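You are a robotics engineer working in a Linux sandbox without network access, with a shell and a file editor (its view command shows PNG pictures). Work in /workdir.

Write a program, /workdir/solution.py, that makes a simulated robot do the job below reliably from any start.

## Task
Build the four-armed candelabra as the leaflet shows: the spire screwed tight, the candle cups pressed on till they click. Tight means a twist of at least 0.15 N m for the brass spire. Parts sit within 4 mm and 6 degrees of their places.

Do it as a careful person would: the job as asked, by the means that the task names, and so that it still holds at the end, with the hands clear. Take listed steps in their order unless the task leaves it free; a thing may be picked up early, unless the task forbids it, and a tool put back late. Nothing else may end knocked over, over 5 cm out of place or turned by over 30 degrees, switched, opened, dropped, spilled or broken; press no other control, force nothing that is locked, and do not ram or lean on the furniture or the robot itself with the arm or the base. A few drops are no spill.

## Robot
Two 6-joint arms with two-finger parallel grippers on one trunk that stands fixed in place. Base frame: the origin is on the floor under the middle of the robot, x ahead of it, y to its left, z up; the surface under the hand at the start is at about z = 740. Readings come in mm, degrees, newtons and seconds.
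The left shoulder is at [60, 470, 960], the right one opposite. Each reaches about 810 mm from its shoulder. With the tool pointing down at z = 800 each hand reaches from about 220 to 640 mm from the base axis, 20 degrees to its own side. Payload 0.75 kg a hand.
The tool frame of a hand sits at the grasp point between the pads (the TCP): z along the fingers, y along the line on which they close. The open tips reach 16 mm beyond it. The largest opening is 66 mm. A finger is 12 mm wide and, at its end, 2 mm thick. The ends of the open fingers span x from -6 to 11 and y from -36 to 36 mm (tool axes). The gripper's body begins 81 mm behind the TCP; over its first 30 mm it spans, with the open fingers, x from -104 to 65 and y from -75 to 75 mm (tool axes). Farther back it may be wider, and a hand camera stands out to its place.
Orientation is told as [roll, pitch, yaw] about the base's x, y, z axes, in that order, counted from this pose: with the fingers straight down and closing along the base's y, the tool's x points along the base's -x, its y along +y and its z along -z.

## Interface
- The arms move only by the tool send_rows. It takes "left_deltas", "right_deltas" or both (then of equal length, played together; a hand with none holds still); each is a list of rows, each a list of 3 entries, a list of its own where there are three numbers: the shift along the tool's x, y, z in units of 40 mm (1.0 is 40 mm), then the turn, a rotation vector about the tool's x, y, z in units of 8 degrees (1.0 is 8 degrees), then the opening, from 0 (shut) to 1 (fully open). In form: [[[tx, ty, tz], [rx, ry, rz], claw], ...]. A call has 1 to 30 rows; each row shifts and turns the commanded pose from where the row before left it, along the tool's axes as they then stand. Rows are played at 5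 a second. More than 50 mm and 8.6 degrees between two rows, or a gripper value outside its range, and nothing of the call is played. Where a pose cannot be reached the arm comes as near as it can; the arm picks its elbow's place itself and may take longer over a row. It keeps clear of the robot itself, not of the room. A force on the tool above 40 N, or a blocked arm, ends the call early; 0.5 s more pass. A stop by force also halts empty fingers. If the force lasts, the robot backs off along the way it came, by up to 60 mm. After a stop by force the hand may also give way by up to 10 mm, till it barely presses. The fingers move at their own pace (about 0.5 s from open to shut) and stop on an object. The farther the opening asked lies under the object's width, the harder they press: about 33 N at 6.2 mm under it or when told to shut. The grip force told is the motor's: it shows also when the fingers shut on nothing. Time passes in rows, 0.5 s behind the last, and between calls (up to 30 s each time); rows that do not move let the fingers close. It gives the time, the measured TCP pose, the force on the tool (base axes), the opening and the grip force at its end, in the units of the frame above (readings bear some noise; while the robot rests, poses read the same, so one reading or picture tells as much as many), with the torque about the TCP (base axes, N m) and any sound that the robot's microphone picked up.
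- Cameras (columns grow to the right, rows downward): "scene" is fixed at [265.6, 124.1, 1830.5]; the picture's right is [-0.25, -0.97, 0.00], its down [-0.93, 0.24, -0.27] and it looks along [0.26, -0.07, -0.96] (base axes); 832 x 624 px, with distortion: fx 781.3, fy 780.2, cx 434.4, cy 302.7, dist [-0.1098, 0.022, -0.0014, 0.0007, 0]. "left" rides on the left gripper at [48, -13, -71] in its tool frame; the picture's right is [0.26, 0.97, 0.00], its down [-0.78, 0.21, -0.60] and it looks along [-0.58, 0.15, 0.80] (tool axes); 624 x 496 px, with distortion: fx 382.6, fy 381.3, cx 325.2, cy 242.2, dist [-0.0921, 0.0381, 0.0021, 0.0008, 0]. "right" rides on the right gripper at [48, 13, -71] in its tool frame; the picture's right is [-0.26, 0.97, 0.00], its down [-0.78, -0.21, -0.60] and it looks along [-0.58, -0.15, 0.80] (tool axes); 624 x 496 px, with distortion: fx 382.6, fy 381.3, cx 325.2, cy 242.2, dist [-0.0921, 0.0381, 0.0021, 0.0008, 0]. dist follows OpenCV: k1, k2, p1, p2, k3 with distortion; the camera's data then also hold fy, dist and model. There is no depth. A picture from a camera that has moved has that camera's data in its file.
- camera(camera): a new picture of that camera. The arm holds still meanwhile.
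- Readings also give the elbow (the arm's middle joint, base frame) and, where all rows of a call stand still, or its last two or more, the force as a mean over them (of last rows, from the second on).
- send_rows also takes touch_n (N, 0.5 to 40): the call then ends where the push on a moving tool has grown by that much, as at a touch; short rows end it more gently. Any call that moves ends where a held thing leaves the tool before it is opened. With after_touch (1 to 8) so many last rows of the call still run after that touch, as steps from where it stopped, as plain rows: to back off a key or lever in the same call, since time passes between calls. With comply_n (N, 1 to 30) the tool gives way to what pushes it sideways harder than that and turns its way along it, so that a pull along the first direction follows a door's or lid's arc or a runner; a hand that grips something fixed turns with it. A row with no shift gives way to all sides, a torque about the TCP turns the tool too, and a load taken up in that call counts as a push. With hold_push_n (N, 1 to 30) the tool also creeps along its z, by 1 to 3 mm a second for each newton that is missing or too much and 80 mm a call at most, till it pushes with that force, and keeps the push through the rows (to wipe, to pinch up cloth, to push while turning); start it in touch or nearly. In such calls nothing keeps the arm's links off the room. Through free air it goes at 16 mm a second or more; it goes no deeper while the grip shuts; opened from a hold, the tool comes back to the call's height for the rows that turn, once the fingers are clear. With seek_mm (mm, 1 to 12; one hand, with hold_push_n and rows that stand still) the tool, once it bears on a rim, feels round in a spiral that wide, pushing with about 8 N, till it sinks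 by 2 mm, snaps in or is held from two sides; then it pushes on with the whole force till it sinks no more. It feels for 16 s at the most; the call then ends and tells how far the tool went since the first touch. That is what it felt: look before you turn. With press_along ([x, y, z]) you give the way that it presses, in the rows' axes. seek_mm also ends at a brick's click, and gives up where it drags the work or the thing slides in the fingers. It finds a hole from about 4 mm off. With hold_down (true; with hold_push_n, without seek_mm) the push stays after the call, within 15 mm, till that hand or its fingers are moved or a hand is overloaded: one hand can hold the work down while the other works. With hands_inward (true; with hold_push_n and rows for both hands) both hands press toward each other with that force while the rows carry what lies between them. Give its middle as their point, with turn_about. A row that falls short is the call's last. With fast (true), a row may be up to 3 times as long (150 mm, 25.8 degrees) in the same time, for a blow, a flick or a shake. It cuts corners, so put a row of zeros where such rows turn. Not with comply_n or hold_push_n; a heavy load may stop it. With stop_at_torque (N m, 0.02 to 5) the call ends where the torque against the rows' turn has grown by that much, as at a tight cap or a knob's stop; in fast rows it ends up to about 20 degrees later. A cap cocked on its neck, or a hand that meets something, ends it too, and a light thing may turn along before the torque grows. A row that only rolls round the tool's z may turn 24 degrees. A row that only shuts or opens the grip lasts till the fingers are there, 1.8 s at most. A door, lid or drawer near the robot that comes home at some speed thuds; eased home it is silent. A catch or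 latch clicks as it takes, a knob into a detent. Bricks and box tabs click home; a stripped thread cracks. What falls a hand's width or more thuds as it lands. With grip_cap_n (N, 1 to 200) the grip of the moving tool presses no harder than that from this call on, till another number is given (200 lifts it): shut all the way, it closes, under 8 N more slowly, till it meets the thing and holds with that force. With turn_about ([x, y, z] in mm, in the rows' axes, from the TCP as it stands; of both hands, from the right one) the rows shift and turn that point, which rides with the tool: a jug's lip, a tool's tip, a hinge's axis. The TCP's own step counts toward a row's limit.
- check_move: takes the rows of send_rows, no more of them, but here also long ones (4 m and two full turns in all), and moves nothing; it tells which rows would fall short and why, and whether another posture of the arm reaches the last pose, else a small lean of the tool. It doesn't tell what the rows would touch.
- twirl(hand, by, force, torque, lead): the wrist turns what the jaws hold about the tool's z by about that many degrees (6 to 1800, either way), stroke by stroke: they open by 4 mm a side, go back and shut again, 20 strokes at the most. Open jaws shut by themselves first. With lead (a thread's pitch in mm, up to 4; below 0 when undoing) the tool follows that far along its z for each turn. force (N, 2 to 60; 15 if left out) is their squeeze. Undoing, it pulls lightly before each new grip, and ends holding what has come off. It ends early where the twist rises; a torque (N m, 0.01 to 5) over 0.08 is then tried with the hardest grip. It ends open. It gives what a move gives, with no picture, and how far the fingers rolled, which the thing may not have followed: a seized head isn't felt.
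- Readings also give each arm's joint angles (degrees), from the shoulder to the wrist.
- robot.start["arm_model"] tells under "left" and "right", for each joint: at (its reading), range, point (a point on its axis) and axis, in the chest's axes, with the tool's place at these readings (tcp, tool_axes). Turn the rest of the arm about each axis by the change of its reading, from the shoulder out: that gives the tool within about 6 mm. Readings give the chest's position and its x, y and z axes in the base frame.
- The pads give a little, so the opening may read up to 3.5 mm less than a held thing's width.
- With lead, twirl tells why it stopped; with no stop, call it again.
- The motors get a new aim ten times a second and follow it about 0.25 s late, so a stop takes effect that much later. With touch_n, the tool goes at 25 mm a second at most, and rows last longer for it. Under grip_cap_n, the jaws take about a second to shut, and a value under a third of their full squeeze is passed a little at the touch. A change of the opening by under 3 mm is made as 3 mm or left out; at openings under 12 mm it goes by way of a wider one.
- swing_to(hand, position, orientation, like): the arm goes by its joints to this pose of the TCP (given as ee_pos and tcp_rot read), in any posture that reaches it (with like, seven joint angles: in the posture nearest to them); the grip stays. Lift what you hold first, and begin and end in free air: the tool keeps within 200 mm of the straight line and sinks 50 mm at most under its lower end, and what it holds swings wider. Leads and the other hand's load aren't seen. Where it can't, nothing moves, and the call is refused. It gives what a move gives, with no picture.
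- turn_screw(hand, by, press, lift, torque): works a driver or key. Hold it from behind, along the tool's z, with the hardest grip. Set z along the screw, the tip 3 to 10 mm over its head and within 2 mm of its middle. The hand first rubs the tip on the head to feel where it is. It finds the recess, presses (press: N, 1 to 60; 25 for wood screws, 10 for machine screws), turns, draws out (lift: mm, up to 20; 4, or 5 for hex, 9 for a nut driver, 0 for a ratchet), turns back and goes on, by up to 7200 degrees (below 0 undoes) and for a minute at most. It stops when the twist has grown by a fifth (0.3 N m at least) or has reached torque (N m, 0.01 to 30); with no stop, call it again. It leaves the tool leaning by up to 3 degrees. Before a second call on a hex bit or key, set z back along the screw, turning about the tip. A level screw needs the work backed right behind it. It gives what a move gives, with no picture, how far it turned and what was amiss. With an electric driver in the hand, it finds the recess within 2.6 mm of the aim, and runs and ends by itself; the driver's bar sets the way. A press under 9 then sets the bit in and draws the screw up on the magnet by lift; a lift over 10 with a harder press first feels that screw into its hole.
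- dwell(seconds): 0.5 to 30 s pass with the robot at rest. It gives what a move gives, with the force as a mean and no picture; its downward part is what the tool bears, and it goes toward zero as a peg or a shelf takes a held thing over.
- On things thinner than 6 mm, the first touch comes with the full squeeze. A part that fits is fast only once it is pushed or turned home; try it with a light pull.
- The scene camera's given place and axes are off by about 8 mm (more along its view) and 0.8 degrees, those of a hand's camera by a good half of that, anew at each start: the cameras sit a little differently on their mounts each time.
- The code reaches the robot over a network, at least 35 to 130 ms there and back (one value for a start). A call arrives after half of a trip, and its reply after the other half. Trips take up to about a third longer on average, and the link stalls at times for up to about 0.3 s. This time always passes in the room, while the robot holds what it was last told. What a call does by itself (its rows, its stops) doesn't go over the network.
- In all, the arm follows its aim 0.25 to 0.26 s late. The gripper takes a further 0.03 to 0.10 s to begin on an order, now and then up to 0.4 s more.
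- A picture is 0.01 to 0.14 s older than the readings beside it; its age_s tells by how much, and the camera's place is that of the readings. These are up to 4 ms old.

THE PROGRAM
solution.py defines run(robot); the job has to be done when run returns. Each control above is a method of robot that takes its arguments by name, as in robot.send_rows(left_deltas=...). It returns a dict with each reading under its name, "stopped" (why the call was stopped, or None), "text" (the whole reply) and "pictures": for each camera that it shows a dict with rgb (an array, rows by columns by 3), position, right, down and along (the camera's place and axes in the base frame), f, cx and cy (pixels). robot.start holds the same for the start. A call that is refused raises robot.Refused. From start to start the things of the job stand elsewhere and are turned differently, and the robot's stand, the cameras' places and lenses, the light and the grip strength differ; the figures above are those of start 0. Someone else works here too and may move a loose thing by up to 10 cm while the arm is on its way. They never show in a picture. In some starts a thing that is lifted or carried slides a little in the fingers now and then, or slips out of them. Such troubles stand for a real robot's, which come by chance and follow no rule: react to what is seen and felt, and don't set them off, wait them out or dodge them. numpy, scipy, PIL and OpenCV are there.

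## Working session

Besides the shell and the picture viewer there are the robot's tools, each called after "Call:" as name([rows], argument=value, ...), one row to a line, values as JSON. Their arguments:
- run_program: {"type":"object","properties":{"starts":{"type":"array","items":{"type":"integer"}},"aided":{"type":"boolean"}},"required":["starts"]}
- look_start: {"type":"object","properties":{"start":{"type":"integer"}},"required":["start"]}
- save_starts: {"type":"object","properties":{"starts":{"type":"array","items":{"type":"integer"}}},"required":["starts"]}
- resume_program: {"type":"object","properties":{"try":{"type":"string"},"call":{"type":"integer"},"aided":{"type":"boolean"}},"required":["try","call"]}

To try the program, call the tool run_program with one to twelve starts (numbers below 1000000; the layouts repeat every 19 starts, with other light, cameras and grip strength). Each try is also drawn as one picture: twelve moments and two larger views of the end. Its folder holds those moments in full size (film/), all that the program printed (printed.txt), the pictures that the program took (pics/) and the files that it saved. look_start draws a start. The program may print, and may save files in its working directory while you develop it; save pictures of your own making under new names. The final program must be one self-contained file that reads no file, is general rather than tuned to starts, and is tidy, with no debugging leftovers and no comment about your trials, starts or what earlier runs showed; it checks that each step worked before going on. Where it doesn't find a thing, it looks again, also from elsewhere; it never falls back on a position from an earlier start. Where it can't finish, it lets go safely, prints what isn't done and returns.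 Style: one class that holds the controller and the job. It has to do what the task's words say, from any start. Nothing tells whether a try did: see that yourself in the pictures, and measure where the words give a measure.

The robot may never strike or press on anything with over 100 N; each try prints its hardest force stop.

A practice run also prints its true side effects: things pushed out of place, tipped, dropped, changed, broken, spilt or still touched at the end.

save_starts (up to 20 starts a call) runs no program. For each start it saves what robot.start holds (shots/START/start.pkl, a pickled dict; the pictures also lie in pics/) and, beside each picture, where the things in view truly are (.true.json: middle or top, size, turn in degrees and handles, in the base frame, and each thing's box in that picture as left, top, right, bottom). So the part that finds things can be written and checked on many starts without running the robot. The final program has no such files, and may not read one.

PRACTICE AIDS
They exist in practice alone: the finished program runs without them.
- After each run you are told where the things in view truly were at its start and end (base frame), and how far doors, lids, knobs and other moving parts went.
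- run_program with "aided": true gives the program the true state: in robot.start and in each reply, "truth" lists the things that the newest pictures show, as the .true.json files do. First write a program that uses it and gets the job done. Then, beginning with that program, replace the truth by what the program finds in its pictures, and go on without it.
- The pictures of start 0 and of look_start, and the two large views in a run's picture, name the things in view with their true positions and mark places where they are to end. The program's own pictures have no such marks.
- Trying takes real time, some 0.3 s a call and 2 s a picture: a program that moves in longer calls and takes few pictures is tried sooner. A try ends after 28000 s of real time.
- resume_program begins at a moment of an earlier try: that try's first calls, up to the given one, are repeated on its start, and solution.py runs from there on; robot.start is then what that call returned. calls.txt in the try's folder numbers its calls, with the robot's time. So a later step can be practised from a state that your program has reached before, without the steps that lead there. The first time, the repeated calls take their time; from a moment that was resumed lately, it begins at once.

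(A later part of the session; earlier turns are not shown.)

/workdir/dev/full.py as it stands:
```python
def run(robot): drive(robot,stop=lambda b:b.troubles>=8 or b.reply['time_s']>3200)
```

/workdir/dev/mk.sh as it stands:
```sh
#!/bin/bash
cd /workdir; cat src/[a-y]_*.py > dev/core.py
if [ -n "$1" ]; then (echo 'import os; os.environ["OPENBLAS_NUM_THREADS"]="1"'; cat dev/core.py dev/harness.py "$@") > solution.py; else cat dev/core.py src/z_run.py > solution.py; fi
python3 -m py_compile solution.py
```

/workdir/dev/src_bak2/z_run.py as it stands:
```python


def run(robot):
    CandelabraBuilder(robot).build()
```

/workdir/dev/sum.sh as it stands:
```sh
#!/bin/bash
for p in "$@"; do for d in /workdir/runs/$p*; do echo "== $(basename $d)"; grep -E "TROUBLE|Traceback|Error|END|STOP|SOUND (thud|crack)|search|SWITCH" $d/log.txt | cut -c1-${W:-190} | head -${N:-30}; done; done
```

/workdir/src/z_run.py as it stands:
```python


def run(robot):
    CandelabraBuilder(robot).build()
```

View /workdir/view/f.png

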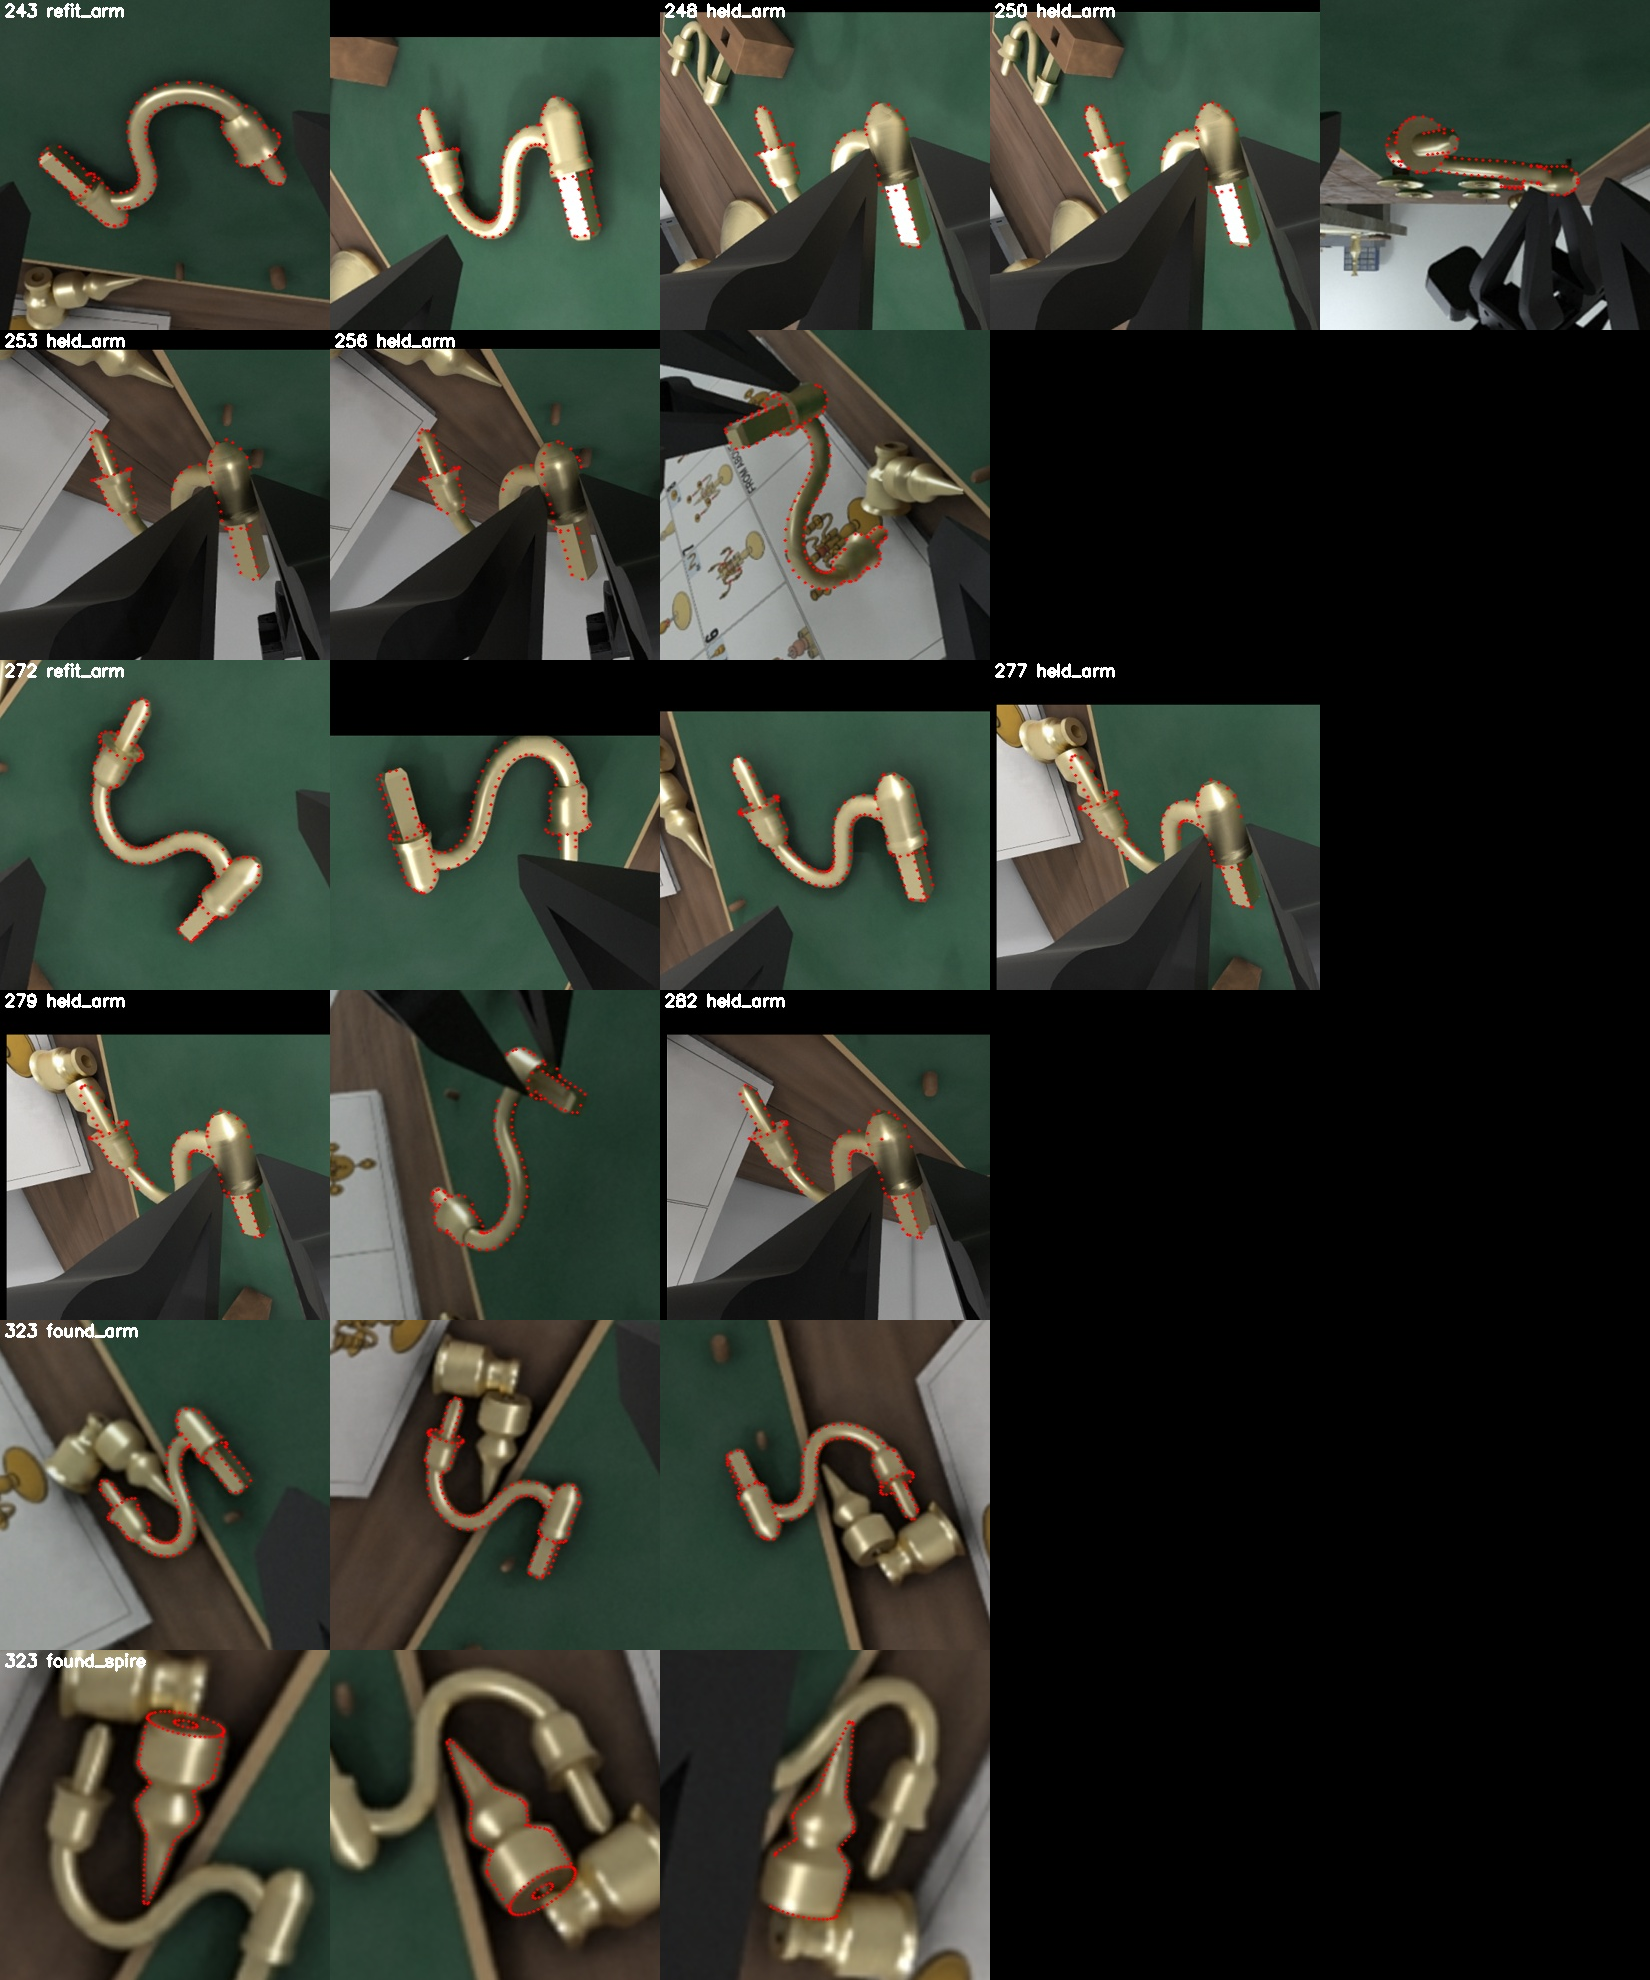

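```bash
cd /workdir && ls runs/035_start49/pics | head -5; python3 -c "
import cv2,numpy as np
a=cv2.imread('runs/035_start49/pics/000_scene.png'); 
import glob
fs=sorted(glob.glob('runs/035_start49/pics/*scene.png')); print(fs)
b=cv2.imread(fs[1]); c=cv2.imread(fs[-1])
cv2.imwrite('view/a.png',np.hstack([cv2.resize(x[100:480,150:750],None,fx=1.6,fy=1.6,interpolation=cv2.INTER_CUBIC) for x in (b,c)]))
"; grep -n "search" runs/035_start49/log.txt | cut -c1-500
```

```text
000_left.json
000_left.png
000_right.json
000_right.png
000_scene.json
['runs/035_start49/pics/000_scene.png', 'runs/035_start49/pics/056_scene.png', 'runs/035_start49/pics/364_scene.png']
2:[45] search 19 (0.7,) 42s foot[ 454 -170  754] knop[ 567 -106  756] cup[ 617 -364  756] arm[464 113 763] arm[563 -80 764] pan[ 537 -294  763] pan[ 536 -384  763] arm[491  65 764] pan[ 452 -294  762] hub[608 130 755] pan[ 452 -384  762] cup[656 -58 765] stem[719 332 768] arm[555 310 752] cup[ 611 -544  753] spire[684 -81 756] cup[673 -97 753] missing {}
125:[323] search 15 (0.7,) 8s arm[617 -45 766] spire[672 -89 756] missing {}
```

View /workdir/view/a.png

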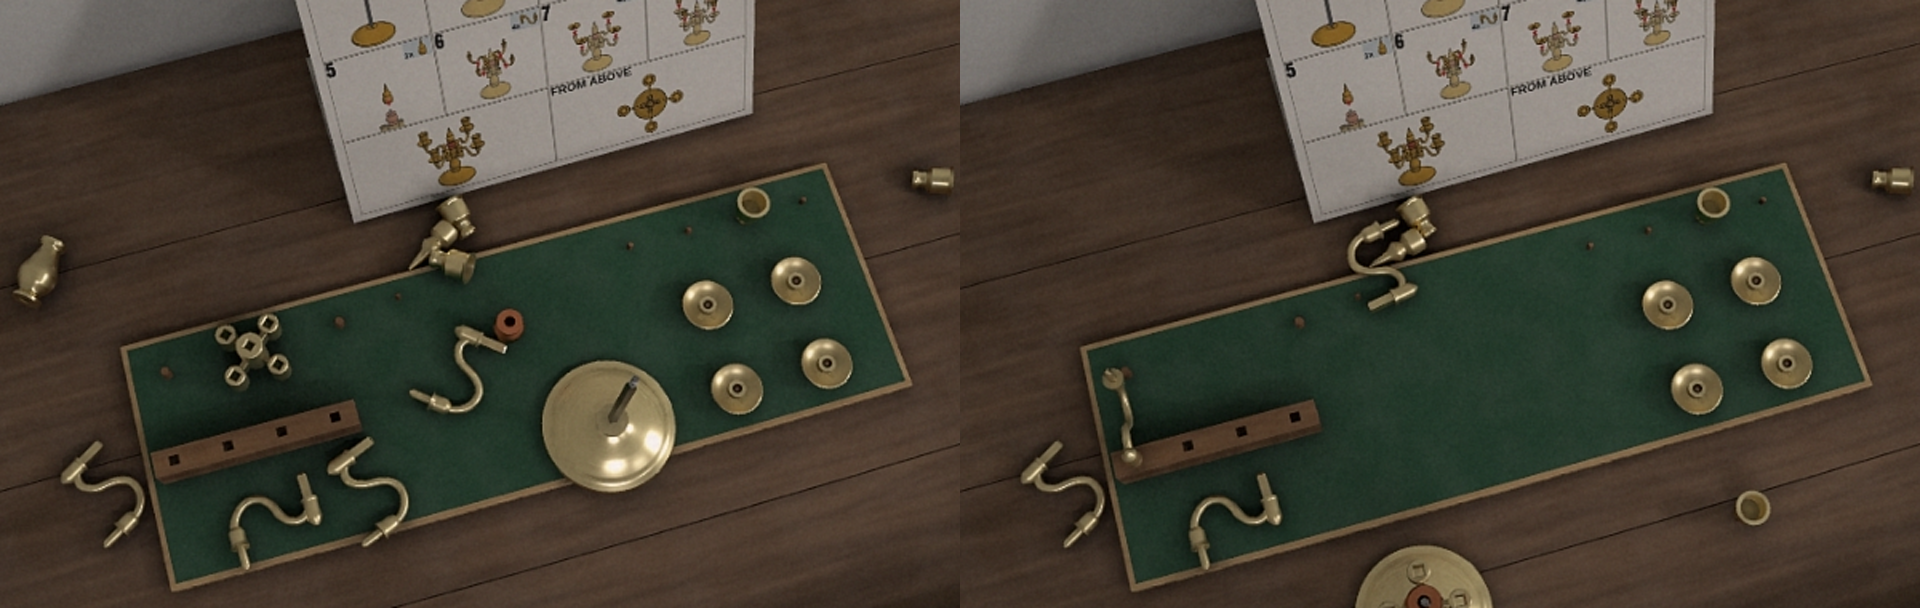

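```bash
cd /workdir && echo "def run(robot): drive(robot,stop=lambda b:b.troubles>=14 or b.reply['time_s']>3800)" > dev/full.py && bash dev/mk.sh dev/full.py && python3 -c "
for s in (57,64,72,75,68,62,60,61,71,54): print(s,s%19)"; df -h /workdir | tail -1; du -sh runs
```

```text
57 0
64 7
72 15
75 18
68 11
62 5
60 3
61 4
71 14
54 16
/dev/vda        252G  7.5G   74G  10% /
5.6G	runs
```

Call:
run_program(starts=[57,64,72,75,68,62,60,61,71,54])

```text
start 57: the program ran to its end; ended at 1620 s after 916 calls; force stops 0; side effects: none; picture: runs/036_start57/film.png
truly, at the start (base frame, mm): candelabra foot middle [481.0, 10.0, 845.0], turned -88.0 degrees; baluster stem middle [566.0, 341.0, 785.0], turned -148.0 degrees; four-way hub middle [595.0, 248.0, 772.0], turned -43.0 degrees; copper knop middle [617.0, -91.0, 769.0], turned 166.0 degrees; scroll arm middle [409.0, 401.0, 754.0], turned -75.0 degrees; drip pan middle [451.0, -181.0, 765.0], turned -88.0 degrees; scroll arm middle [427.0, 113.0, 756.0], turned 178.0 degrees; drip pan middle [453.0, -271.0, 765.0], turned -88.0 degrees; scroll arm middle [431.0, 351.0, 761.0], turned 100.0 degrees; drip pan middle [536.0, -179.0, 765.0], turned -88.0 degrees; scroll arm middle [394.0, 266.0, 756.0], turned -106.0 degrees; drip pan middle [538.0, -269.0, 765.0], turned -88.0 degrees; brass spire middle [563.0, 116.0, 762.0], turned 52.0 degrees; candle cup middle [541.0, -111.0, 765.0], turned -99.0 degrees; candle cup middle [616.0, -187.0, 771.0], turned -88.0 degrees; candle cup middle [474.0, -96.0, 765.0], turned -173.0 degrees
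truly, at the end (base frame, mm): candelabra foot middle [313.0, 11.0, 833.0], turned -91.0 degrees; baluster stem middle [313.0, 10.0, 807.0], turned 175.0 degrees; four-way hub middle [313.0, 11.0, 860.0], turned -90.0 degrees; copper knop middle [312.0, 11.0, 897.0], turned -122.0 degrees; scroll arm middle [313.0, 77.0, 875.0], turned 90.0 degrees; drip pan middle [211.0, 11.0, 893.0], turned -69.0 degrees; scroll arm middle [313.0, -55.0, 875.0], turned -90.0 degrees; drip pan middle [313.0, -90.0, 893.0], turned 160.0 degrees; scroll arm middle [246.0, 11.0, 875.0], turned 180.0 degrees; drip pan middle [313.0, 112.0, 893.0], turned -117.0 degrees; scroll arm middle [379.0, 10.0, 875.0], turned 0.0 degrees; drip pan middle [414.0, 11.0, 893.0], turned -157.0 degrees; brass spire middle [313.0, 11.0, 943.0], turned -7.0 degrees; candle cup middle [210.0, 11.0, 917.0], turned -69.0 degrees; candle cup middle [312.0, 112.0, 918.0], turned -10.0 degrees; candle cup middle [313.0, -91.0, 917.0], turned -101.0 degrees
The candelabra is built.

start 64: the program ran to its end; ended at 2468 s after 1238 calls; force stops 0; side effects: none; picture: runs/036_start64/film.png
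truly, at the start (base frame, mm): candelabra foot middle [507.0, -108.0, 845.0], turned 171.0 degrees; baluster stem middle [441.0, 325.0, 773.0], turned -162.0 degrees; four-way hub middle [606.0, 181.0, 772.0], turned -45.0 degrees; copper knop middle [540.0, 77.0, 769.0], turned -91.0 degrees; scroll arm middle [507.0, 269.0, 781.0], turned 79.0 degrees; drip pan middle [451.0, -244.0, 765.0], turned -90.0 degrees; scroll arm middle [614.0, 312.0, 757.0], turned 72.0 degrees; drip pan middle [451.0, -334.0, 765.0], turned -90.0 degrees; scroll arm middle [483.0, 54.0, 760.0], turned 160.0 degrees; drip pan middle [536.0, -244.0, 765.0], turned -90.0 degrees; scroll arm middle [402.0, 128.0, 755.0], turned -12.0 degrees; drip pan middle [536.0, -334.0, 765.0], turned -90.0 degrees; brass spire middle [613.0, -97.0, 763.0], turned 74.0 degrees; candle cup middle [613.0, 21.0, 765.0], turned 146.0 degrees; candle cup middle [596.0, -311.0, 765.0], turned 114.0 degrees; candle cup middle [573.0, -428.0, 758.0], turned -104.0 degrees
truly, at the end (base frame, mm): candelabra foot middle [319.0, 7.0, 833.0], turned 174.0 degrees; baluster stem middle [319.0, 6.0, 807.0], turned 165.0 degrees; four-way hub middle [319.0, 7.0, 860.0], turned -97.0 degrees; copper knop middle [319.0, 7.0, 897.0], turned 17.0 degrees; scroll arm middle [253.0, 15.0, 875.0], turned 173.0 degrees; drip pan middle [329.0, 112.0, 755.0], turned 143.0 degrees; scroll arm middle [385.0, -1.0, 875.0], turned -7.0 degrees; drip pan middle [451.0, -334.0, 765.0], turned -90.0 degrees; scroll arm middle [311.0, -59.0, 876.0], turned -97.0 degrees; drip pan middle [332.0, 145.0, 745.0], turned -49.0 degrees; scroll arm middle [382.0, -553.0, 748.0], turned 136.0 degrees; drip pan middle [329.0, 99.0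, 745.0], turned -121.0 degrees; brass spire middle [319.0, 7.0, 943.0], turned -25.0 degrees; candle cup middle [613.0, 21.0, 765.0], turned 146.0 degrees; candle cup middle [596.0, -311.0, 764.0], turned 115.0 degrees; candle cup middle [573.0, -428.0, 758.0], turned -109.0 degrees
Not done: 4 x pan not built in; 4 x cup not built in

start 72: the program ran to its end; ended at 1786 s after 1067 calls; force stops 0; side effects: none; picture: runs/036_start72/film.png
truly, at the start (base frame, mm): candelabra foot middle [379.0, 24.0, 841.0], turned 78.0 degrees; baluster stem middle [663.0, 374.0, 773.0], turned -46.0 degrees; four-way hub middle [606.0, 231.0, 772.0], turned -45.0 degrees; copper knop middle [628.0, 15.0, 769.0], turned -11.0 degrees; scroll arm middle [507.0, 340.0, 760.0], turned 9.0 degrees; drip pan middle [451.0, -194.0, 765.0], turned -90.0 degrees; scroll arm middle [426.0, 285.0, 756.0], turned -156.0 degrees; drip pan middle [451.0, -284.0, 765.0], turned -90.0 degrees; scroll arm middle [484.0, 221.0, 794.0], turned 180.0 degrees; drip pan middle [536.0, -194.0, 765.0], turned -90.0 degrees; scroll arm middle [404.0, 307.0, 757.0], turned 180.0 degrees; drip pan middle [536.0, -284.0, 765.0], turned -90.0 degrees; brass spire middle [582.0, -47.0, 763.0], turned 127.0 degrees; candle cup middle [671.0, -255.0, 753.0], turned -118.0 degrees; candle cup middle [633.0, 112.0, 765.0], turned 64.0 degrees; candle cup middle [665.0, -369.0, 753.0], turned 73.0 degrees
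truly, at the end (base frame, mm): candelabra foot middle [325.0, 3.0, 833.0], turned 82.0 degrees; baluster stem middle [326.0, 3.0, 807.0], turned -114.0 degrees; four-way hub middle [325.0, 3.0, 860.0], turned -97.0 degrees; copper knop middle [326.0, 2.0, 897.0], turned -53.0 degrees; scroll arm middle [391.0, -6.0, 875.0], turned -7.0 degrees; drip pan middle [225.0, 17.0, 893.0], turned -105.0 degrees; scroll arm middle [334.0, 69.0, 875.0], turned 83.0 degrees; drip pan middle [313.0, -97.0, 893.0], turned -43.0 degrees; scroll arm middle [317.0, -63.0, 875.0], turned -97.0 degrees; drip pan middle [339.0, 103.0, 893.0], turned -139.0 degrees; scroll arm middle [260.0, 11.0, 875.0], turned 173.0 degrees; drip pan middle [426.0, -10.0, 893.0], turned 35.0 degrees; brass spire middle [325.0, 3.0, 943.0], turned 175.0 degrees; candle cup middle [224.0, 16.0, 917.0], turned -14.0 degrees; candle cup middle [338.0, 105.0, 917.0], turned 30.0 degrees; candle cup middle [427.0, -10.0, 917.0], turned -94.0 degrees
The candelabra is built.

start 75: the program ran to its end; ended at 1674 s after 1079 calls; force stops 0; side effects: cd arm2 is still touched; picture: runs/036_start75/film.png
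truly, at the start (base frame, mm): candelabra foot middle [438.0, -92.0, 845.0], turned -153.0 degrees; baluster stem middle [594.0, 323.0, 773.0], turned 6.0 degrees; four-way hub middle [659.0, 219.0, 770.0], turned 176.0 degrees; copper knop middle [558.0, 96.0, 769.0], turned -15.0 degrees; scroll arm middle [487.0, 345.0, 748.0], turned -166.0 degrees; drip pan middle [451.0, -244.0, 765.0], turned -90.0 degrees; scroll arm middle [445.0, 47.0, 760.0], turned 137.0 degrees; drip pan middle [451.0, -334.0, 765.0], turned -90.0 degrees; scroll arm middle [483.0, 171.0, 794.0], turned 180.0 degrees; drip pan middle [536.0, -244.0, 765.0], turned -90.0 degrees; scroll arm middle [574.0, 198.0, 760.0], turned 106.0 degrees; drip pan middle [536.0, -334.0, 765.0], turned -90.0 degrees; brass spire middle [596.0, 33.0, 763.0], turned -140.0 degrees; candle cup middle [601.0, -170.0, 765.0], turned -47.0 degrees; candle cup middle [669.0, -213.0, 753.0], turned 65.0 degrees; candle cup middle [663.0, -314.0, 759.0], turned 15.0 degrees
truly, at the end (base frame, mm): candelabra foot middle [325.0, 7.0, 833.0], turned -179.0 degrees; baluster stem middle [325.0, 7.0, 807.0], turned -33.0 degrees; four-way hub middle [325.0, 7.0, 860.0], turned 91.0 degrees; copper knop middle [326.0, 7.0, 897.0], turned 6.0 degrees; scroll arm middle [487.0, 345.0, 748.0], turned -166.0 degrees; drip pan middle [451.0, -244.0, 765.0], turned -90.0 degrees; scroll arm middle [333.0, 282.0, 748.0], turned 60.0 degrees; scroll arm middle [560.0, 270.0, 831.0], turned 1.0 degrees; scroll arm middle [573.0, 198.0, 760.0], turned 106.0 degrees; drip pan middle [536.0, -334.0, 765.0], turned -90.0 degrees; brass spire middle [325.0, 7.0, 943.0], turned -117.0 degrees; candle cup middle [669.0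, -213.0, 753.0], turned 68.0 degrees; candle cup middle [663.0, -314.0, 759.0], turned 19.0 degrees; candle cup middle [588.0, -463.0, 753.0], turned 162.0 degrees; candelabra set board middle [531.0, -54.0, 763.0], turned -90.0 degrees; candelabra leaflet middle [804.0, -83.0, 873.0], turned -91.0 degrees

start 68: the program ran to its end; ended at 2552 s after 1320 calls; force stops 0; side effects: none; picture: runs/036_start68/film.png
truly, at the start (base frame, mm): candelabra foot middle [452.0, -170.0, 845.0], turned -95.0 degrees; baluster stem middle [744.0, 316.0, 758.0], turned -109.0 degrees; four-way hub middle [606.0, 131.0, 772.0], turned -45.0 degrees; copper knop middle [565.0, -106.0, 769.0], turned -31.0 degrees; scroll arm middle [515.0, 299.0, 748.0], turned -145.0 degrees; drip pan middle [451.0, -294.0, 765.0], turned -90.0 degrees; scroll arm middle [448.0, 150.0, 760.0], turned 95.0 degrees; drip pan middle [451.0, -384.0, 765.0], turned -90.0 degrees; scroll arm middle [539.0, -49.0, 760.0], turned 143.0 degrees; drip pan middle [536.0, -294.0, 765.0], turned -90.0 degrees; scroll arm middle [450.0, 61.0, 760.0], turned -156.0 degrees; drip pan middle [536.0, -384.0, 765.0], turned -90.0 degrees; brass spire middle [667.0, -56.0, 752.0], turned 27.0 degrees; candle cup middle [643.0, -72.0, 764.0], turned 141.0 degrees; candle cup middle [690.0, -92.0, 752.0], turned 103.0 degrees; candle cup middle [616.0, -364.0, 771.0], turned -90.0 degrees
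truly, at the end (base frame, mm): candelabra foot middle [327.0, 7.0, 833.0], turned -96.0 degrees; baluster stem middle [326.0, 7.0, 807.0], turned 99.0 degrees; four-way hub middle [327.0, 7.0, 860.0], turned 175.0 degrees; copper knop middle [326.0, 8.0, 897.0], turned -11.0 degrees; scroll arm middle [332.0, 73.0, 875.0], turned 85.0 degrees; drip pan middle [225.0, 15.0, 893.0], turned -152.0 degrees; scroll arm middle [261.0, 12.0, 875.0], turned 175.0 degrees; drip pan middle [319.0, -93.0, 893.0], turned -152.0 degrees; scroll arm middle [322.0, -59.0, 875.0], turned -94.0 degrees; drip pan middle [335.0, 109.0, 893.0], turned 25.0 degrees; scroll arm middle [392.0, 2.0, 875.0], turned -5.0 degrees; drip pan middle [428.0, 0.0, 893.0], turned -133.0 degrees; brass spire middle [327.0, 7.0, 943.0], turned -64.0 degrees; candle cup middle [225.0, 15.0, 917.0], turned 161.0 degrees; candle cup middle [319.0, -93.0, 917.0], turned 24.0 degrees; candle cup middle [334.0, 108.0, 918.0], turned 23.0 degrees
The candelabra is built.

start 62: the program ran to its end; ended at 2007 s after 1097 calls; force stops 0; side effects: none; picture: runs/036_start62/film.png
truly, at the start (base frame, mm): candelabra foot middle [412.0, -12.0, 845.0], turned -39.0 degrees; baluster stem middle [575.0, 352.0, 785.0], turned 42.0 degrees; four-way hub middle [606.0, 231.0, 772.0], turned -45.0 degrees; copper knop middle [550.0, 124.0, 769.0], turned 3.0 degrees; scroll arm middle [492.0, 336.0, 760.0], turned -134.0 degrees; drip pan middle [451.0, -194.0, 765.0], turned -90.0 degrees; scroll arm middle [483.0, 271.0, 794.0], turned 180.0 degrees; drip pan middle [451.0, -284.0, 765.0], turned -90.0 degrees; scroll arm middle [483.0, 221.0, 794.0], turned 180.0 degrees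; drip pan middle [536.0, -194.0, 765.0], turned -90.0 degrees; scroll arm middle [435.0, 172.0, 758.0], turned 21.0 degrees; drip pan middle [536.0, -284.0, 765.0], turned -90.0 degrees; brass spire middle [668.0, 85.0, 753.0], turned -55.0 degrees; candle cup middle [611.0, -70.0, 765.0], turned -24.0 degrees; candle cup middle [687.0, -190.0, 753.0], turned -131.0 degrees; candle cup middle [662.0, -298.0, 759.0], turned 27.0 degrees
truly, at the end (base frame, mm): candelabra foot middle [329.0, 23.0, 833.0], turned -2.0 degrees; baluster stem middle [329.0, 22.0, 807.0], turned 1.0 degrees; four-way hub middle [329.0, 23.0, 860.0], turned -90.0 degrees; copper knop middle [329.0, 22.0, 897.0], turned 51.0 degrees; scroll arm middle [263.0, 22.0, 875.0], turned -180.0 degrees; drip pan middle [227.0, 23.0, 893.0], turned 86.0 degrees; scroll arm middle [395.0, 23.0, 875.0], turned 0.0 degrees; drip pan middle [330.0, -79.0, 893.0], turned 166.0 degrees; scroll arm middle [330.0, -43.0, 875.0], turned -90.0 degrees; drip pan middle [328.0, 125.0, 893.0], turned 21.0 degrees; scroll arm middle [329.0, 89.0, 875.0], turned 90.0 degrees; drip pan middle [431.0, 24.0, 893.0], turned 39.0 degrees; brass spire middle [329.0, 23.0, 943.0], turned -162.0 degrees; candle cup middle [328.0, 125.0, 917.0], turned -108.0 degrees; candle cup middle [431.0, 24.0, 917.0], turned 46.0 degrees; candle cup middle [329.0, -79.0, 917.0], turned -73.0 degrees
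The candelabra is built.

start 60: the program ran to its end; ended at 1796 s after 984 calls; force stops 0; side effects: none; picture: runs/036_start60/film.png
truly, at the start (base frame, mm): candelabra foot middle [481.0, -72.0, 845.0], turned 119.0 degrees; baluster stem middle [484.0, 359.0, 773.0], turned 86.0 degrees; four-way hub middle [623.0, 227.0, 772.0], turned 99.0 degrees; copper knop middle [549.0, 145.0, 769.0], turned -1.0 degrees; scroll arm middle [466.0, 308.0, 794.0], turned -178.0 degrees; drip pan middle [450.0, -208.0, 765.0], turned -88.0 degrees; scroll arm middle [588.0, 330.0, 760.0], turned 19.0 degrees; drip pan middle [453.0, -298.0, 765.0], turned -88.0 degrees; scroll arm middle [389.0, 224.0, 757.0], turned 98.0 degrees; drip pan middle [535.0, -205.0, 765.0], turned -88.0 degrees; scroll arm middle [390.0, 71.0, 755.0], turned -5.0 degrees; drip pan middle [538.0, -295.0, 765.0], turned -88.0 degrees; brass spire middle [536.0, 60.0, 762.0], turned 100.0 degrees; candle cup middle [676.0, -138.0, 752.0], turned 5.0 degrees; candle cup middle [640.0, -55.0, 765.0], turned 175.0 degrees; candle cup middle [626.0, -313.0, 765.0], turned 11.0 degrees
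truly, at the end (base frame, mm): candelabra foot middle [313.0, 7.0, 833.0], turned 91.0 degrees; baluster stem middle [314.0, 7.0, 807.0], turned 56.0 degrees; four-way hub middle [313.0, 7.0, 860.0], turned 90.0 degrees; copper knop middle [314.0, 7.0, 897.0], turned -57.0 degrees; scroll arm middle [379.0, 7.0, 875.0], turned 0.0 degrees; drip pan middle [212.0, 7.0, 893.0], turned 122.0 degrees; scroll arm middle [247.0, 7.0, 875.0], turned -180.0 degrees; drip pan middle [314.0, -94.0, 893.0], turned -168.0 degrees; scroll arm middle [313.0, 73.0, 875.0], turned 90.0 degrees; drip pan middle [313.0, 109.0, 893.0], turned 17.0 degrees; scroll arm middle [313.0, -59.0, 875.0], turned -90.0 degrees; drip pan middle [415.0, 8.0, 893.0], turned 22.0 degrees; brass spire middle [313.0, 7.0, 943.0], turned -116.0 degrees; candle cup middle [314.0, -95.0, 917.0], turned 178.0 degrees; candle cup middle [211.0, 7.0, 917.0], turned -90.0 degrees; candle cup middle [313.0, 108.0, 917.0], turned -95.0 degrees
The candelabra is built.

start 61: the program ran to its end; ended at 1540 s after 833 calls; force stops 0; side effects: none; picture: runs/036_start61/film.png
truly, at the start (base frame, mm): candelabra foot middle [389.0, 35.0, 842.0], turned 48.0 degrees; baluster stem middle [611.0, 316.0, 785.0], turned -90.0 degrees; four-way hub middle [606.0, 231.0, 772.0], turned -45.0 degrees; copper knop middle [599.0, 139.0, 769.0], turned 81.0 degrees; scroll arm middle [478.0, 429.0, 748.0], turned -24.0 degrees; drip pan middle [451.0, -194.0, 765.0], turned -90.0 degrees; scroll arm middle [483.0, 271.0, 794.0], turned 180.0 degrees; drip pan middle [451.0, -284.0, 765.0], turned -90.0 degrees; scroll arm middle [483.0, 221.0, 794.0], turned 180.0 degrees; drip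 pan middle [536.0, -194.0, 765.0], turned -90.0 degrees; scroll arm middle [403.0, -129.0, 755.0], turned 34.0 degrees; drip pan middle [536.0, -284.0, 765.0], turned -90.0 degrees; brass spire middle [570.0, 58.0, 762.0], turned -9.0 degrees; candle cup middle [621.0, 23.0, 765.0], turned 9.0 degrees; candle cup middle [561.0, -18.0, 765.0], turned 51.0 degrees; candle cup middle [660.0, -256.0, 759.0], turned 47.0 degrees
truly, at the end (base frame, mm): candelabra foot middle [330.0, 14.0, 833.0], turned 90.0 degrees; baluster stem middle [330.0, 13.0, 807.0], turned -131.0 degrees; four-way hub middle [330.0, 14.0, 860.0], turned -88.0 degrees; copper knop middle [330.0, 14.0, 897.0], turned -11.0 degrees; scroll arm middle [328.0, 80.0, 875.0], turned 92.0 degrees; drip pan middle [228.0, 10.0, 893.0], turned 113.0 degrees; scroll arm middle [264.0, 11.0, 875.0], turned -178.0 degrees; drip pan middle [333.0, -87.0, 893.0], turned -180.0 degrees; scroll arm middle [396.0, 17.0, 875.0], turned 2.0 degrees; drip pan middle [326.0, 115.0, 893.0], turned -139.0 degrees; scroll arm middle [333.0, -52.0, 875.0], turned -88.0 degrees; drip pan middle [432.0, 18.0, 893.0], turned 20.0 degrees; brass spire middle [330.0, 14.0, 943.0], turned -139.0 degrees; candle cup middle [432.0, 18.0, 917.0], turned 7.0 degrees; candle cup middle [326.0, 116.0, 917.0], turned 72.0 degrees; candle cup middle [334.0, -88.0, 917.0], turned -80.0 degrees
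The candelabra is built.

start 71: the program ran to its end; ended at 1801 s after 1030 calls; force stops 0; side effects: none; picture: runs/036_start71/film.png
truly, at the start (base frame, mm): candelabra foot middle [394.0, -5.0, 843.0], turned 100.0 degrees; baluster stem middle [718.0, 274.0, 758.0], turned 85.0 degrees; four-way hub middle [606.0, 181.0, 772.0], turned -45.0 degrees; copper knop middle [622.0, -48.0, 769.0], turned 17.0 degrees; scroll arm middle [588.0, 294.0, 758.0], turned -128.0 degrees; drip pan middle [451.0, -244.0, 765.0], turned -90.0 degrees; scroll arm middle [394.0, 210.0, 754.0], turned 19.0 degrees; drip pan middle [451.0, -334.0, 765.0], turned -90.0 degrees; scroll arm middle [483.0, 171.0, 794.0], turned 180.0 degrees; drip pan middle [536.0, -244.0, 765.0], turned -90.0 degrees; scroll arm middle [483.0, 121.0, 794.0], turned 180.0 degrees; drip pan middle [536.0, -334.0, 765.0], turned -90.0 degrees; brass spire middle [690.0, -201.0, 750.0], turned 85.0 degrees; candle cup middle [520.0, -145.0, 765.0], turned 113.0 degrees; candle cup middle [531.0, -81.0, 765.0], turned -162.0 degrees; candle cup middle [541.0, -431.0, 757.0], turned -98.0 degrees
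truly, at the end (base frame, mm): candelabra foot middle [326.0, 1.0, 833.0], turned 87.0 degrees; baluster stem middle [326.0, 1.0, 807.0], turned 20.0 degrees; four-way hub middle [326.0, 1.0, 860.0], turned -94.0 degrees; copper knop middle [326.0, 1.0, 897.0], turned 119.0 degrees; scroll arm middle [260.0, 6.0, 875.0], turned 176.0 degrees; drip pan middle [225.0, 8.0, 893.0], turned -141.0 degrees; scroll arm middle [331.0, 67.0, 875.0], turned 86.0 degrees; drip pan middle [319.0, -100.0, 893.0], turned -157.0 degrees; scroll arm middle [392.0, -4.0, 875.0], turned -4.0 degrees; drip pan middle [334.0, 102.0, 893.0], turned -145.0 degrees; scroll arm middle [322.0, -65.0, 875.0], turned -94.0 degrees; drip pan middle [428.0, -6.0, 893.0], turned -163.0 degrees; brass spire middle [326.0, 1.0, 943.0], turned -122.0 degrees; candle cup middle [225.0, 9.0, 917.0], turned -118.0 degrees; candle cup middle [428.0, -7.0, 917.0], turned -82.0 degrees; candle cup middle [334.0, 103.0, 917.0], turned -111.0 degrees
The candelabra is built.

start 54: the program ran to its end; ended at 1703 s after 924 calls; force stops 0; side effects: none; picture: runs/036_start54/film.png
truly, at the start (base frame, mm): candelabra foot middle [448.0, -72.0, 845.0], turned 118.0 degrees; baluster stem middle [621.0, 238.0, 785.0], turned -91.0 degrees; four-way hub middle [614.0, 153.0, 772.0], turned -46.0 degrees; copper knop middle [601.0, -98.0, 769.0], turned 86.0 degrees; scroll arm middle [503.0, 309.0, 754.0], turned -37.0 degrees; drip pan middle [449.0, -268.0, 765.0], turned -91.0 degrees; scroll arm middle [468.0, 259.0, 758.0], turned -112.0 degrees; drip pan middle [446.0, -358.0, 765.0], turned -91.0 degrees; scroll arm middle [441.0, 93.0, 761.0], turned 167.0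 degrees; drip pan middle [533.0, -270.0, 765.0], turned -91.0 degrees; scroll arm middle [460.0, 58.0, 760.0], turned 3.0 degrees; drip pan middle [531.0, -360.0, 765.0], turned -91.0 degrees; brass spire middle [640.0, -212.0, 763.0], turned -7.0 degrees; candle cup middle [622.0, -154.0, 765.0], turned 85.0 degrees; candle cup middle [613.0, -282.0, 771.0], turned -91.0 degrees; candle cup middle [430.0, -412.0, 765.0], turned 139.0 degrees
truly, at the end (base frame, mm): candelabra foot middle [328.0, 12.0, 833.0], turned 88.0 degrees; baluster stem middle [329.0, 12.0, 807.0], turned -136.0 degrees; four-way hub middle [328.0, 12.0, 860.0], turned -94.0 degrees; copper knop middle [329.0, 13.0, 897.0], turned 176.0 degrees; scroll arm middle [332.0, 78.0, 875.0], turned 86.0 degrees; drip pan middle [228.0, 19.0, 893.0], turned -145.0 degrees; scroll arm middle [324.0, -54.0, 875.0], turned -94.0 degrees; drip pan middle [321.0, -89.0, 893.0], turned -176.0 degrees; scroll arm middle [262.0, 17.0, 875.0], turned 176.0 degrees; drip pan middle [334.0, 113.0, 893.0], turned 24.0 degrees; scroll arm middle [394.0, 8.0, 875.0], turned -4.0 degrees; drip pan middle [430.0, 6.0, 893.0], turned -132.0 degrees; brass spire middle [328.0, 12.0, 943.0], turned 72.0 degrees; candle cup middle [334.0, 113.0, 918.0], turned -109.0 degrees; candle cup middle [430.0, 6.0, 917.0], turned -72.0 degrees; candle cup middle [226.0, 19.0, 917.0], turned -23.0 degrees
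The candelabra is built.
```

```bash
cd /workdir; W=210 N=45 bash dev/sum.sh 036_start64 036_start75
```

```text
== 036_start64
[45] search 19 (0.7,) 27s foot[ 506 -106  748] knop[539  79 750] cup[ 711 -364  745] arm[593 283 761] arm[513  32 757] pan[ 535 -332  756] pan[ 535 -242  756] arm[368 148 746] pan[ 450 -242  757] stem[441 327 7
[295]    STOP send_rows stopped in row 18 (right hand): the torque grew by the amount asked; the commanded pose is now the measured one
[635]    SOUND thud
[635] TROUBLE the pan has slipped out | advance deliver install put_on drive_home slide_on slide_on moved lose
[637]    SOUND thud
[653] search 7 (0.75,) 3s pan[331 135 748] missing {}
[663]   held pan gap 45.3 moved 27.5 sup 0.36/150 max 0.46 SWITCH 0.46/152 [4.  1.5 3.4][-1.3 59.5  8. ]
[688]    SOUND thud
[693] TROUBLE the pan has not stayed on its seat | advance secure lose
[710] search 7 (0.75,) 3s pan[327 106 741] missing {}
[788]    SOUND thud
[794] TROUBLE the pan has not stayed on its seat | advance secure lose
[812] search 7 (0.75,) 3s pan[333 104 740] missing {}
[842]    SOUND thud
[848] TROUBLE the pan has not stayed on its seat | advance secure lose
[866] search 7 (0.75,) 3s pan[330  98 738] missing {}
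[897]    SOUND thud
[903] TROUBLE the pan has not stayed on its seat | advance secure lose
[920] search 7 (0.75,) 10s missing {'pan': 1}
[954] search 15 (0.7,) 13s missing {'pan': np.int64(2)}
[971] search 22 (0.62,) 18s pan[331 117 747] missing {'pan': np.int64(1)}
[987] search 29 (0.55,) 10s pan[330  97 738] missing {}
[996]   held pan gap 45.9 moved 10.1 sup 0.26/117 max 0.44 SWITCH 0.44/171 [0.  1.  4.1][-0.4 18.5 -3. ]
[1018]    SOUND thud
[1023] TROUBLE the pan has not stayed on its seat | advance secure lose
[1041] search 7 (0.75,) 10s missing {'pan': np.int64(1)}
[1075] search 15 (0.7,) 13s missing {'pan': np.int64(2)}
[1091] search 22 (0.62,) 17s missing {'pan': np.int64(2)}
[1108] search 29 (0.55,) 19s pan[330  99 738] pan[328 120 746] missing {}
[1139]    SOUND thud
[1145] TROUBLE the pan has not stayed on its seat | advance secure lose
[1163] search 7 (0.75,) 9s missing {'pan': np.int64(1)}
[1196] search 15 (0.7,) 14s pan[330 110 747] pan[330 100 737] missing {}
[1208]   held pan gap 45.3 moved 6.2 sup 0.26/115 max 0.45 SWITCH 0.45/163 [-1.6  0.5  2.1][-0.2 12.7 -2.1]
[1229]    SOUND thud
[1235] TROUBLE the pan has not stayed on its seat | advance secure lose
[1238] END built 9 faults ['4 x pan not built in', '4 x cup not built in'] t=3691 cpu=447
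== 036_start75
[45] search 19 (0.7,) 29s knop[559  97 755] foot[440 -91 754] cup[ 648 -316  764] pan[ 538 -332  762] pan[ 538 -242  761] cup[ 660 -195  751] spire[620  18 767] arm[573 160 763] arm[525 343 749] pan[ 453 -242  
[322]    STOP send_rows stopped in row 3 (left hand): the torque grew by the amount asked; the commanded pose is now the measured one
[401] TROUBLE the arm has shifted in the fingers | advance deliver install put_on enter enter sight sight check_slip
[452] TROUBLE the arm has shifted in the fingers | advance deliver install put_on enter enter sight sight check_slip
[505] TROUBLE the arm has shifted in the fingers | advance deliver install put_on enter enter sight sight check_slip
[535] TROUBLE the arm has shifted in the fingers | advance deliver install put_on enter enter sight sight check_slip
[585] TROUBLE the arm has shifted in the fingers | advance deliver install put_on enter enter sight sight check_slip
[601] TROUBLE the arm has shifted in the fingers | advance deliver install put_on enter enter sight sight check_slip
[694] TROUBLE the arm has shifted in the fingers | advance deliver install put_on enter enter sight sight check_slip
[779] TROUBLE the arm does not go on | advance deliver install put_on
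[831] TROUBLE the arm has shifted in the fingers | advance deliver install put_on enter enter sight sight check_slip
[848] TROUBLE the arm has shifted in the fingers | advance deliver install put_on enter enter sight sight check_slip
[894] TROUBLE the arm has shifted in the fingers | advance deliver install put_on enter enter sight sight check_slip
[946] TROUBLE the arm has shifted in the fingers | advance deliver install put_on enter enter sight sight check_slip
[1019] TROUBLE the arm does not go on | advance deliver install put_on
[1079] TROUBLE the arm does not go on | advance deliver set_down set_down put_on
[1079] END built 5 faults [] t=3117 cpu=327
```

```bash
cd /workdir && for s in 57 72 68 62 60 61 71 54; do echo "== $s"; grep -E "TROUBLE|Traceback|END|STOP|SOUND (thud|crack)|RETAKE|SHOVE" runs/036_start$s/log.txt | cut -c1-170; done
```

```text
== 57
[343]    STOP send_rows stopped in row 28 (left hand): the torque grew by the amount asked; the commanded pose is now the measured one
[916] END built 17 faults [] t=2969 cpu=236
== 72
[338]    STOP send_rows stopped in row 28 (right hand): the torque grew by the amount asked; the commanded pose is now the measured one
[389] RETAKE spire left 0 [-0. -0. 10.]
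[395]    STOP send_rows stopped in row 3 (left hand): the torque grew by the amount asked; the commanded pose is now the measured one
[673] TROUBLE the arm does not go on | advance deliver set_down set_down put_on
[850] TROUBLE the pan was missed by the fingers | advance fetch take take close_on close_on lose
[1067] END built 17 faults [] t=3142 cpu=245
== 68
[262] TROUBLE the arm has shifted in the fingers | advance fetch free_up rake_nearer check_slip
[286] SHOVE spire [684. -80. 755.] right [  -0.4 -140.    -0.3] 59
[352] SHOVE spire [681. -82. 756.] right [ -0.2 -80.   -0.1] 54
[363] TROUBLE the arm has shifted in the fingers | advance put_aside set_down set_down check_slip
[417] SHOVE spire [ 674. -122.  756.] right [  -0.4 -140.    -0.2] 54
[431] TROUBLE the arm has shifted in the fingers | advance put_aside set_down set_down check_slip
[484] TROUBLE the cup was missed by the fingers | advance fetch free_up take take close_on close_on lose
[546] TROUBLE the cup was missed by the fingers | advance fetch free_up take take close_on close_on lose
[762]    STOP send_rows stopped in row 5 (left hand): the torque grew by the amount asked; the commanded pose is now the measured one
[972] TROUBLE the arm has shifted in the fingers | advance deliver install put_on enter enter sight sight check_slip
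[1241] SHOVE cup [ 661. -183.  752.] right [  -1.  -154.    -0.4] 30
[1320] END built 17 faults [] t=3890 cpu=427
== 62
[190] SHOVE spire [697.  93. 751.] left [  2.3 140.   -0.1] 44
[260] SHOVE spire [674. 214. 752.] left [  2.4 147.   -0.1] 40
[479]    STOP send_rows stopped in row 5 (left hand): the torque grew by the amount asked; the commanded pose is now the measured one
[963] RETAKE cup left 73 [ 5.  1. 26.]
[1097] END built 17 faults [] t=3496 cpu=324
== 60
[59] TROUBLE the arm has shifted in the fingers | advance put_aside set_down set_down check_slip
[322]    STOP send_rows stopped in row 3 (left hand): the torque grew by the amount asked; the commanded pose is now the measured one
[374] TROUBLE the arm is not where it was | advance fetch take take refit refit lose
[887] SHOVE cup [ 671. -123.  749.] right [   3.8 -154.    -0.4] 40
[984] END built 17 faults [] t=3289 cpu=268
== 61
[317]    STOP send_rows stopped in row 5 (left hand): the torque grew by the amount asked; the commanded pose is now the measured one
[833] END built 17 faults [] t=2963 cpu=229
== 71
[357]    STOP send_rows stopped in row 24 (right hand): the torque grew by the amount asked; the commanded pose is now the measured one
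[476] TROUBLE a straight move is out of reach | advance deliver install put_on withdraw withdraw glide glide
[900] RETAKE cup left 64 [ 5.  1. 26.]
[1030] END built 17 faults [] t=3207 cpu=291
== 54
[354]    STOP send_rows stopped in row 6 (left hand): the torque grew by the amount asked; the commanded pose is now the measured one
[924] END built 17 faults [] t=3153 cpu=259
```

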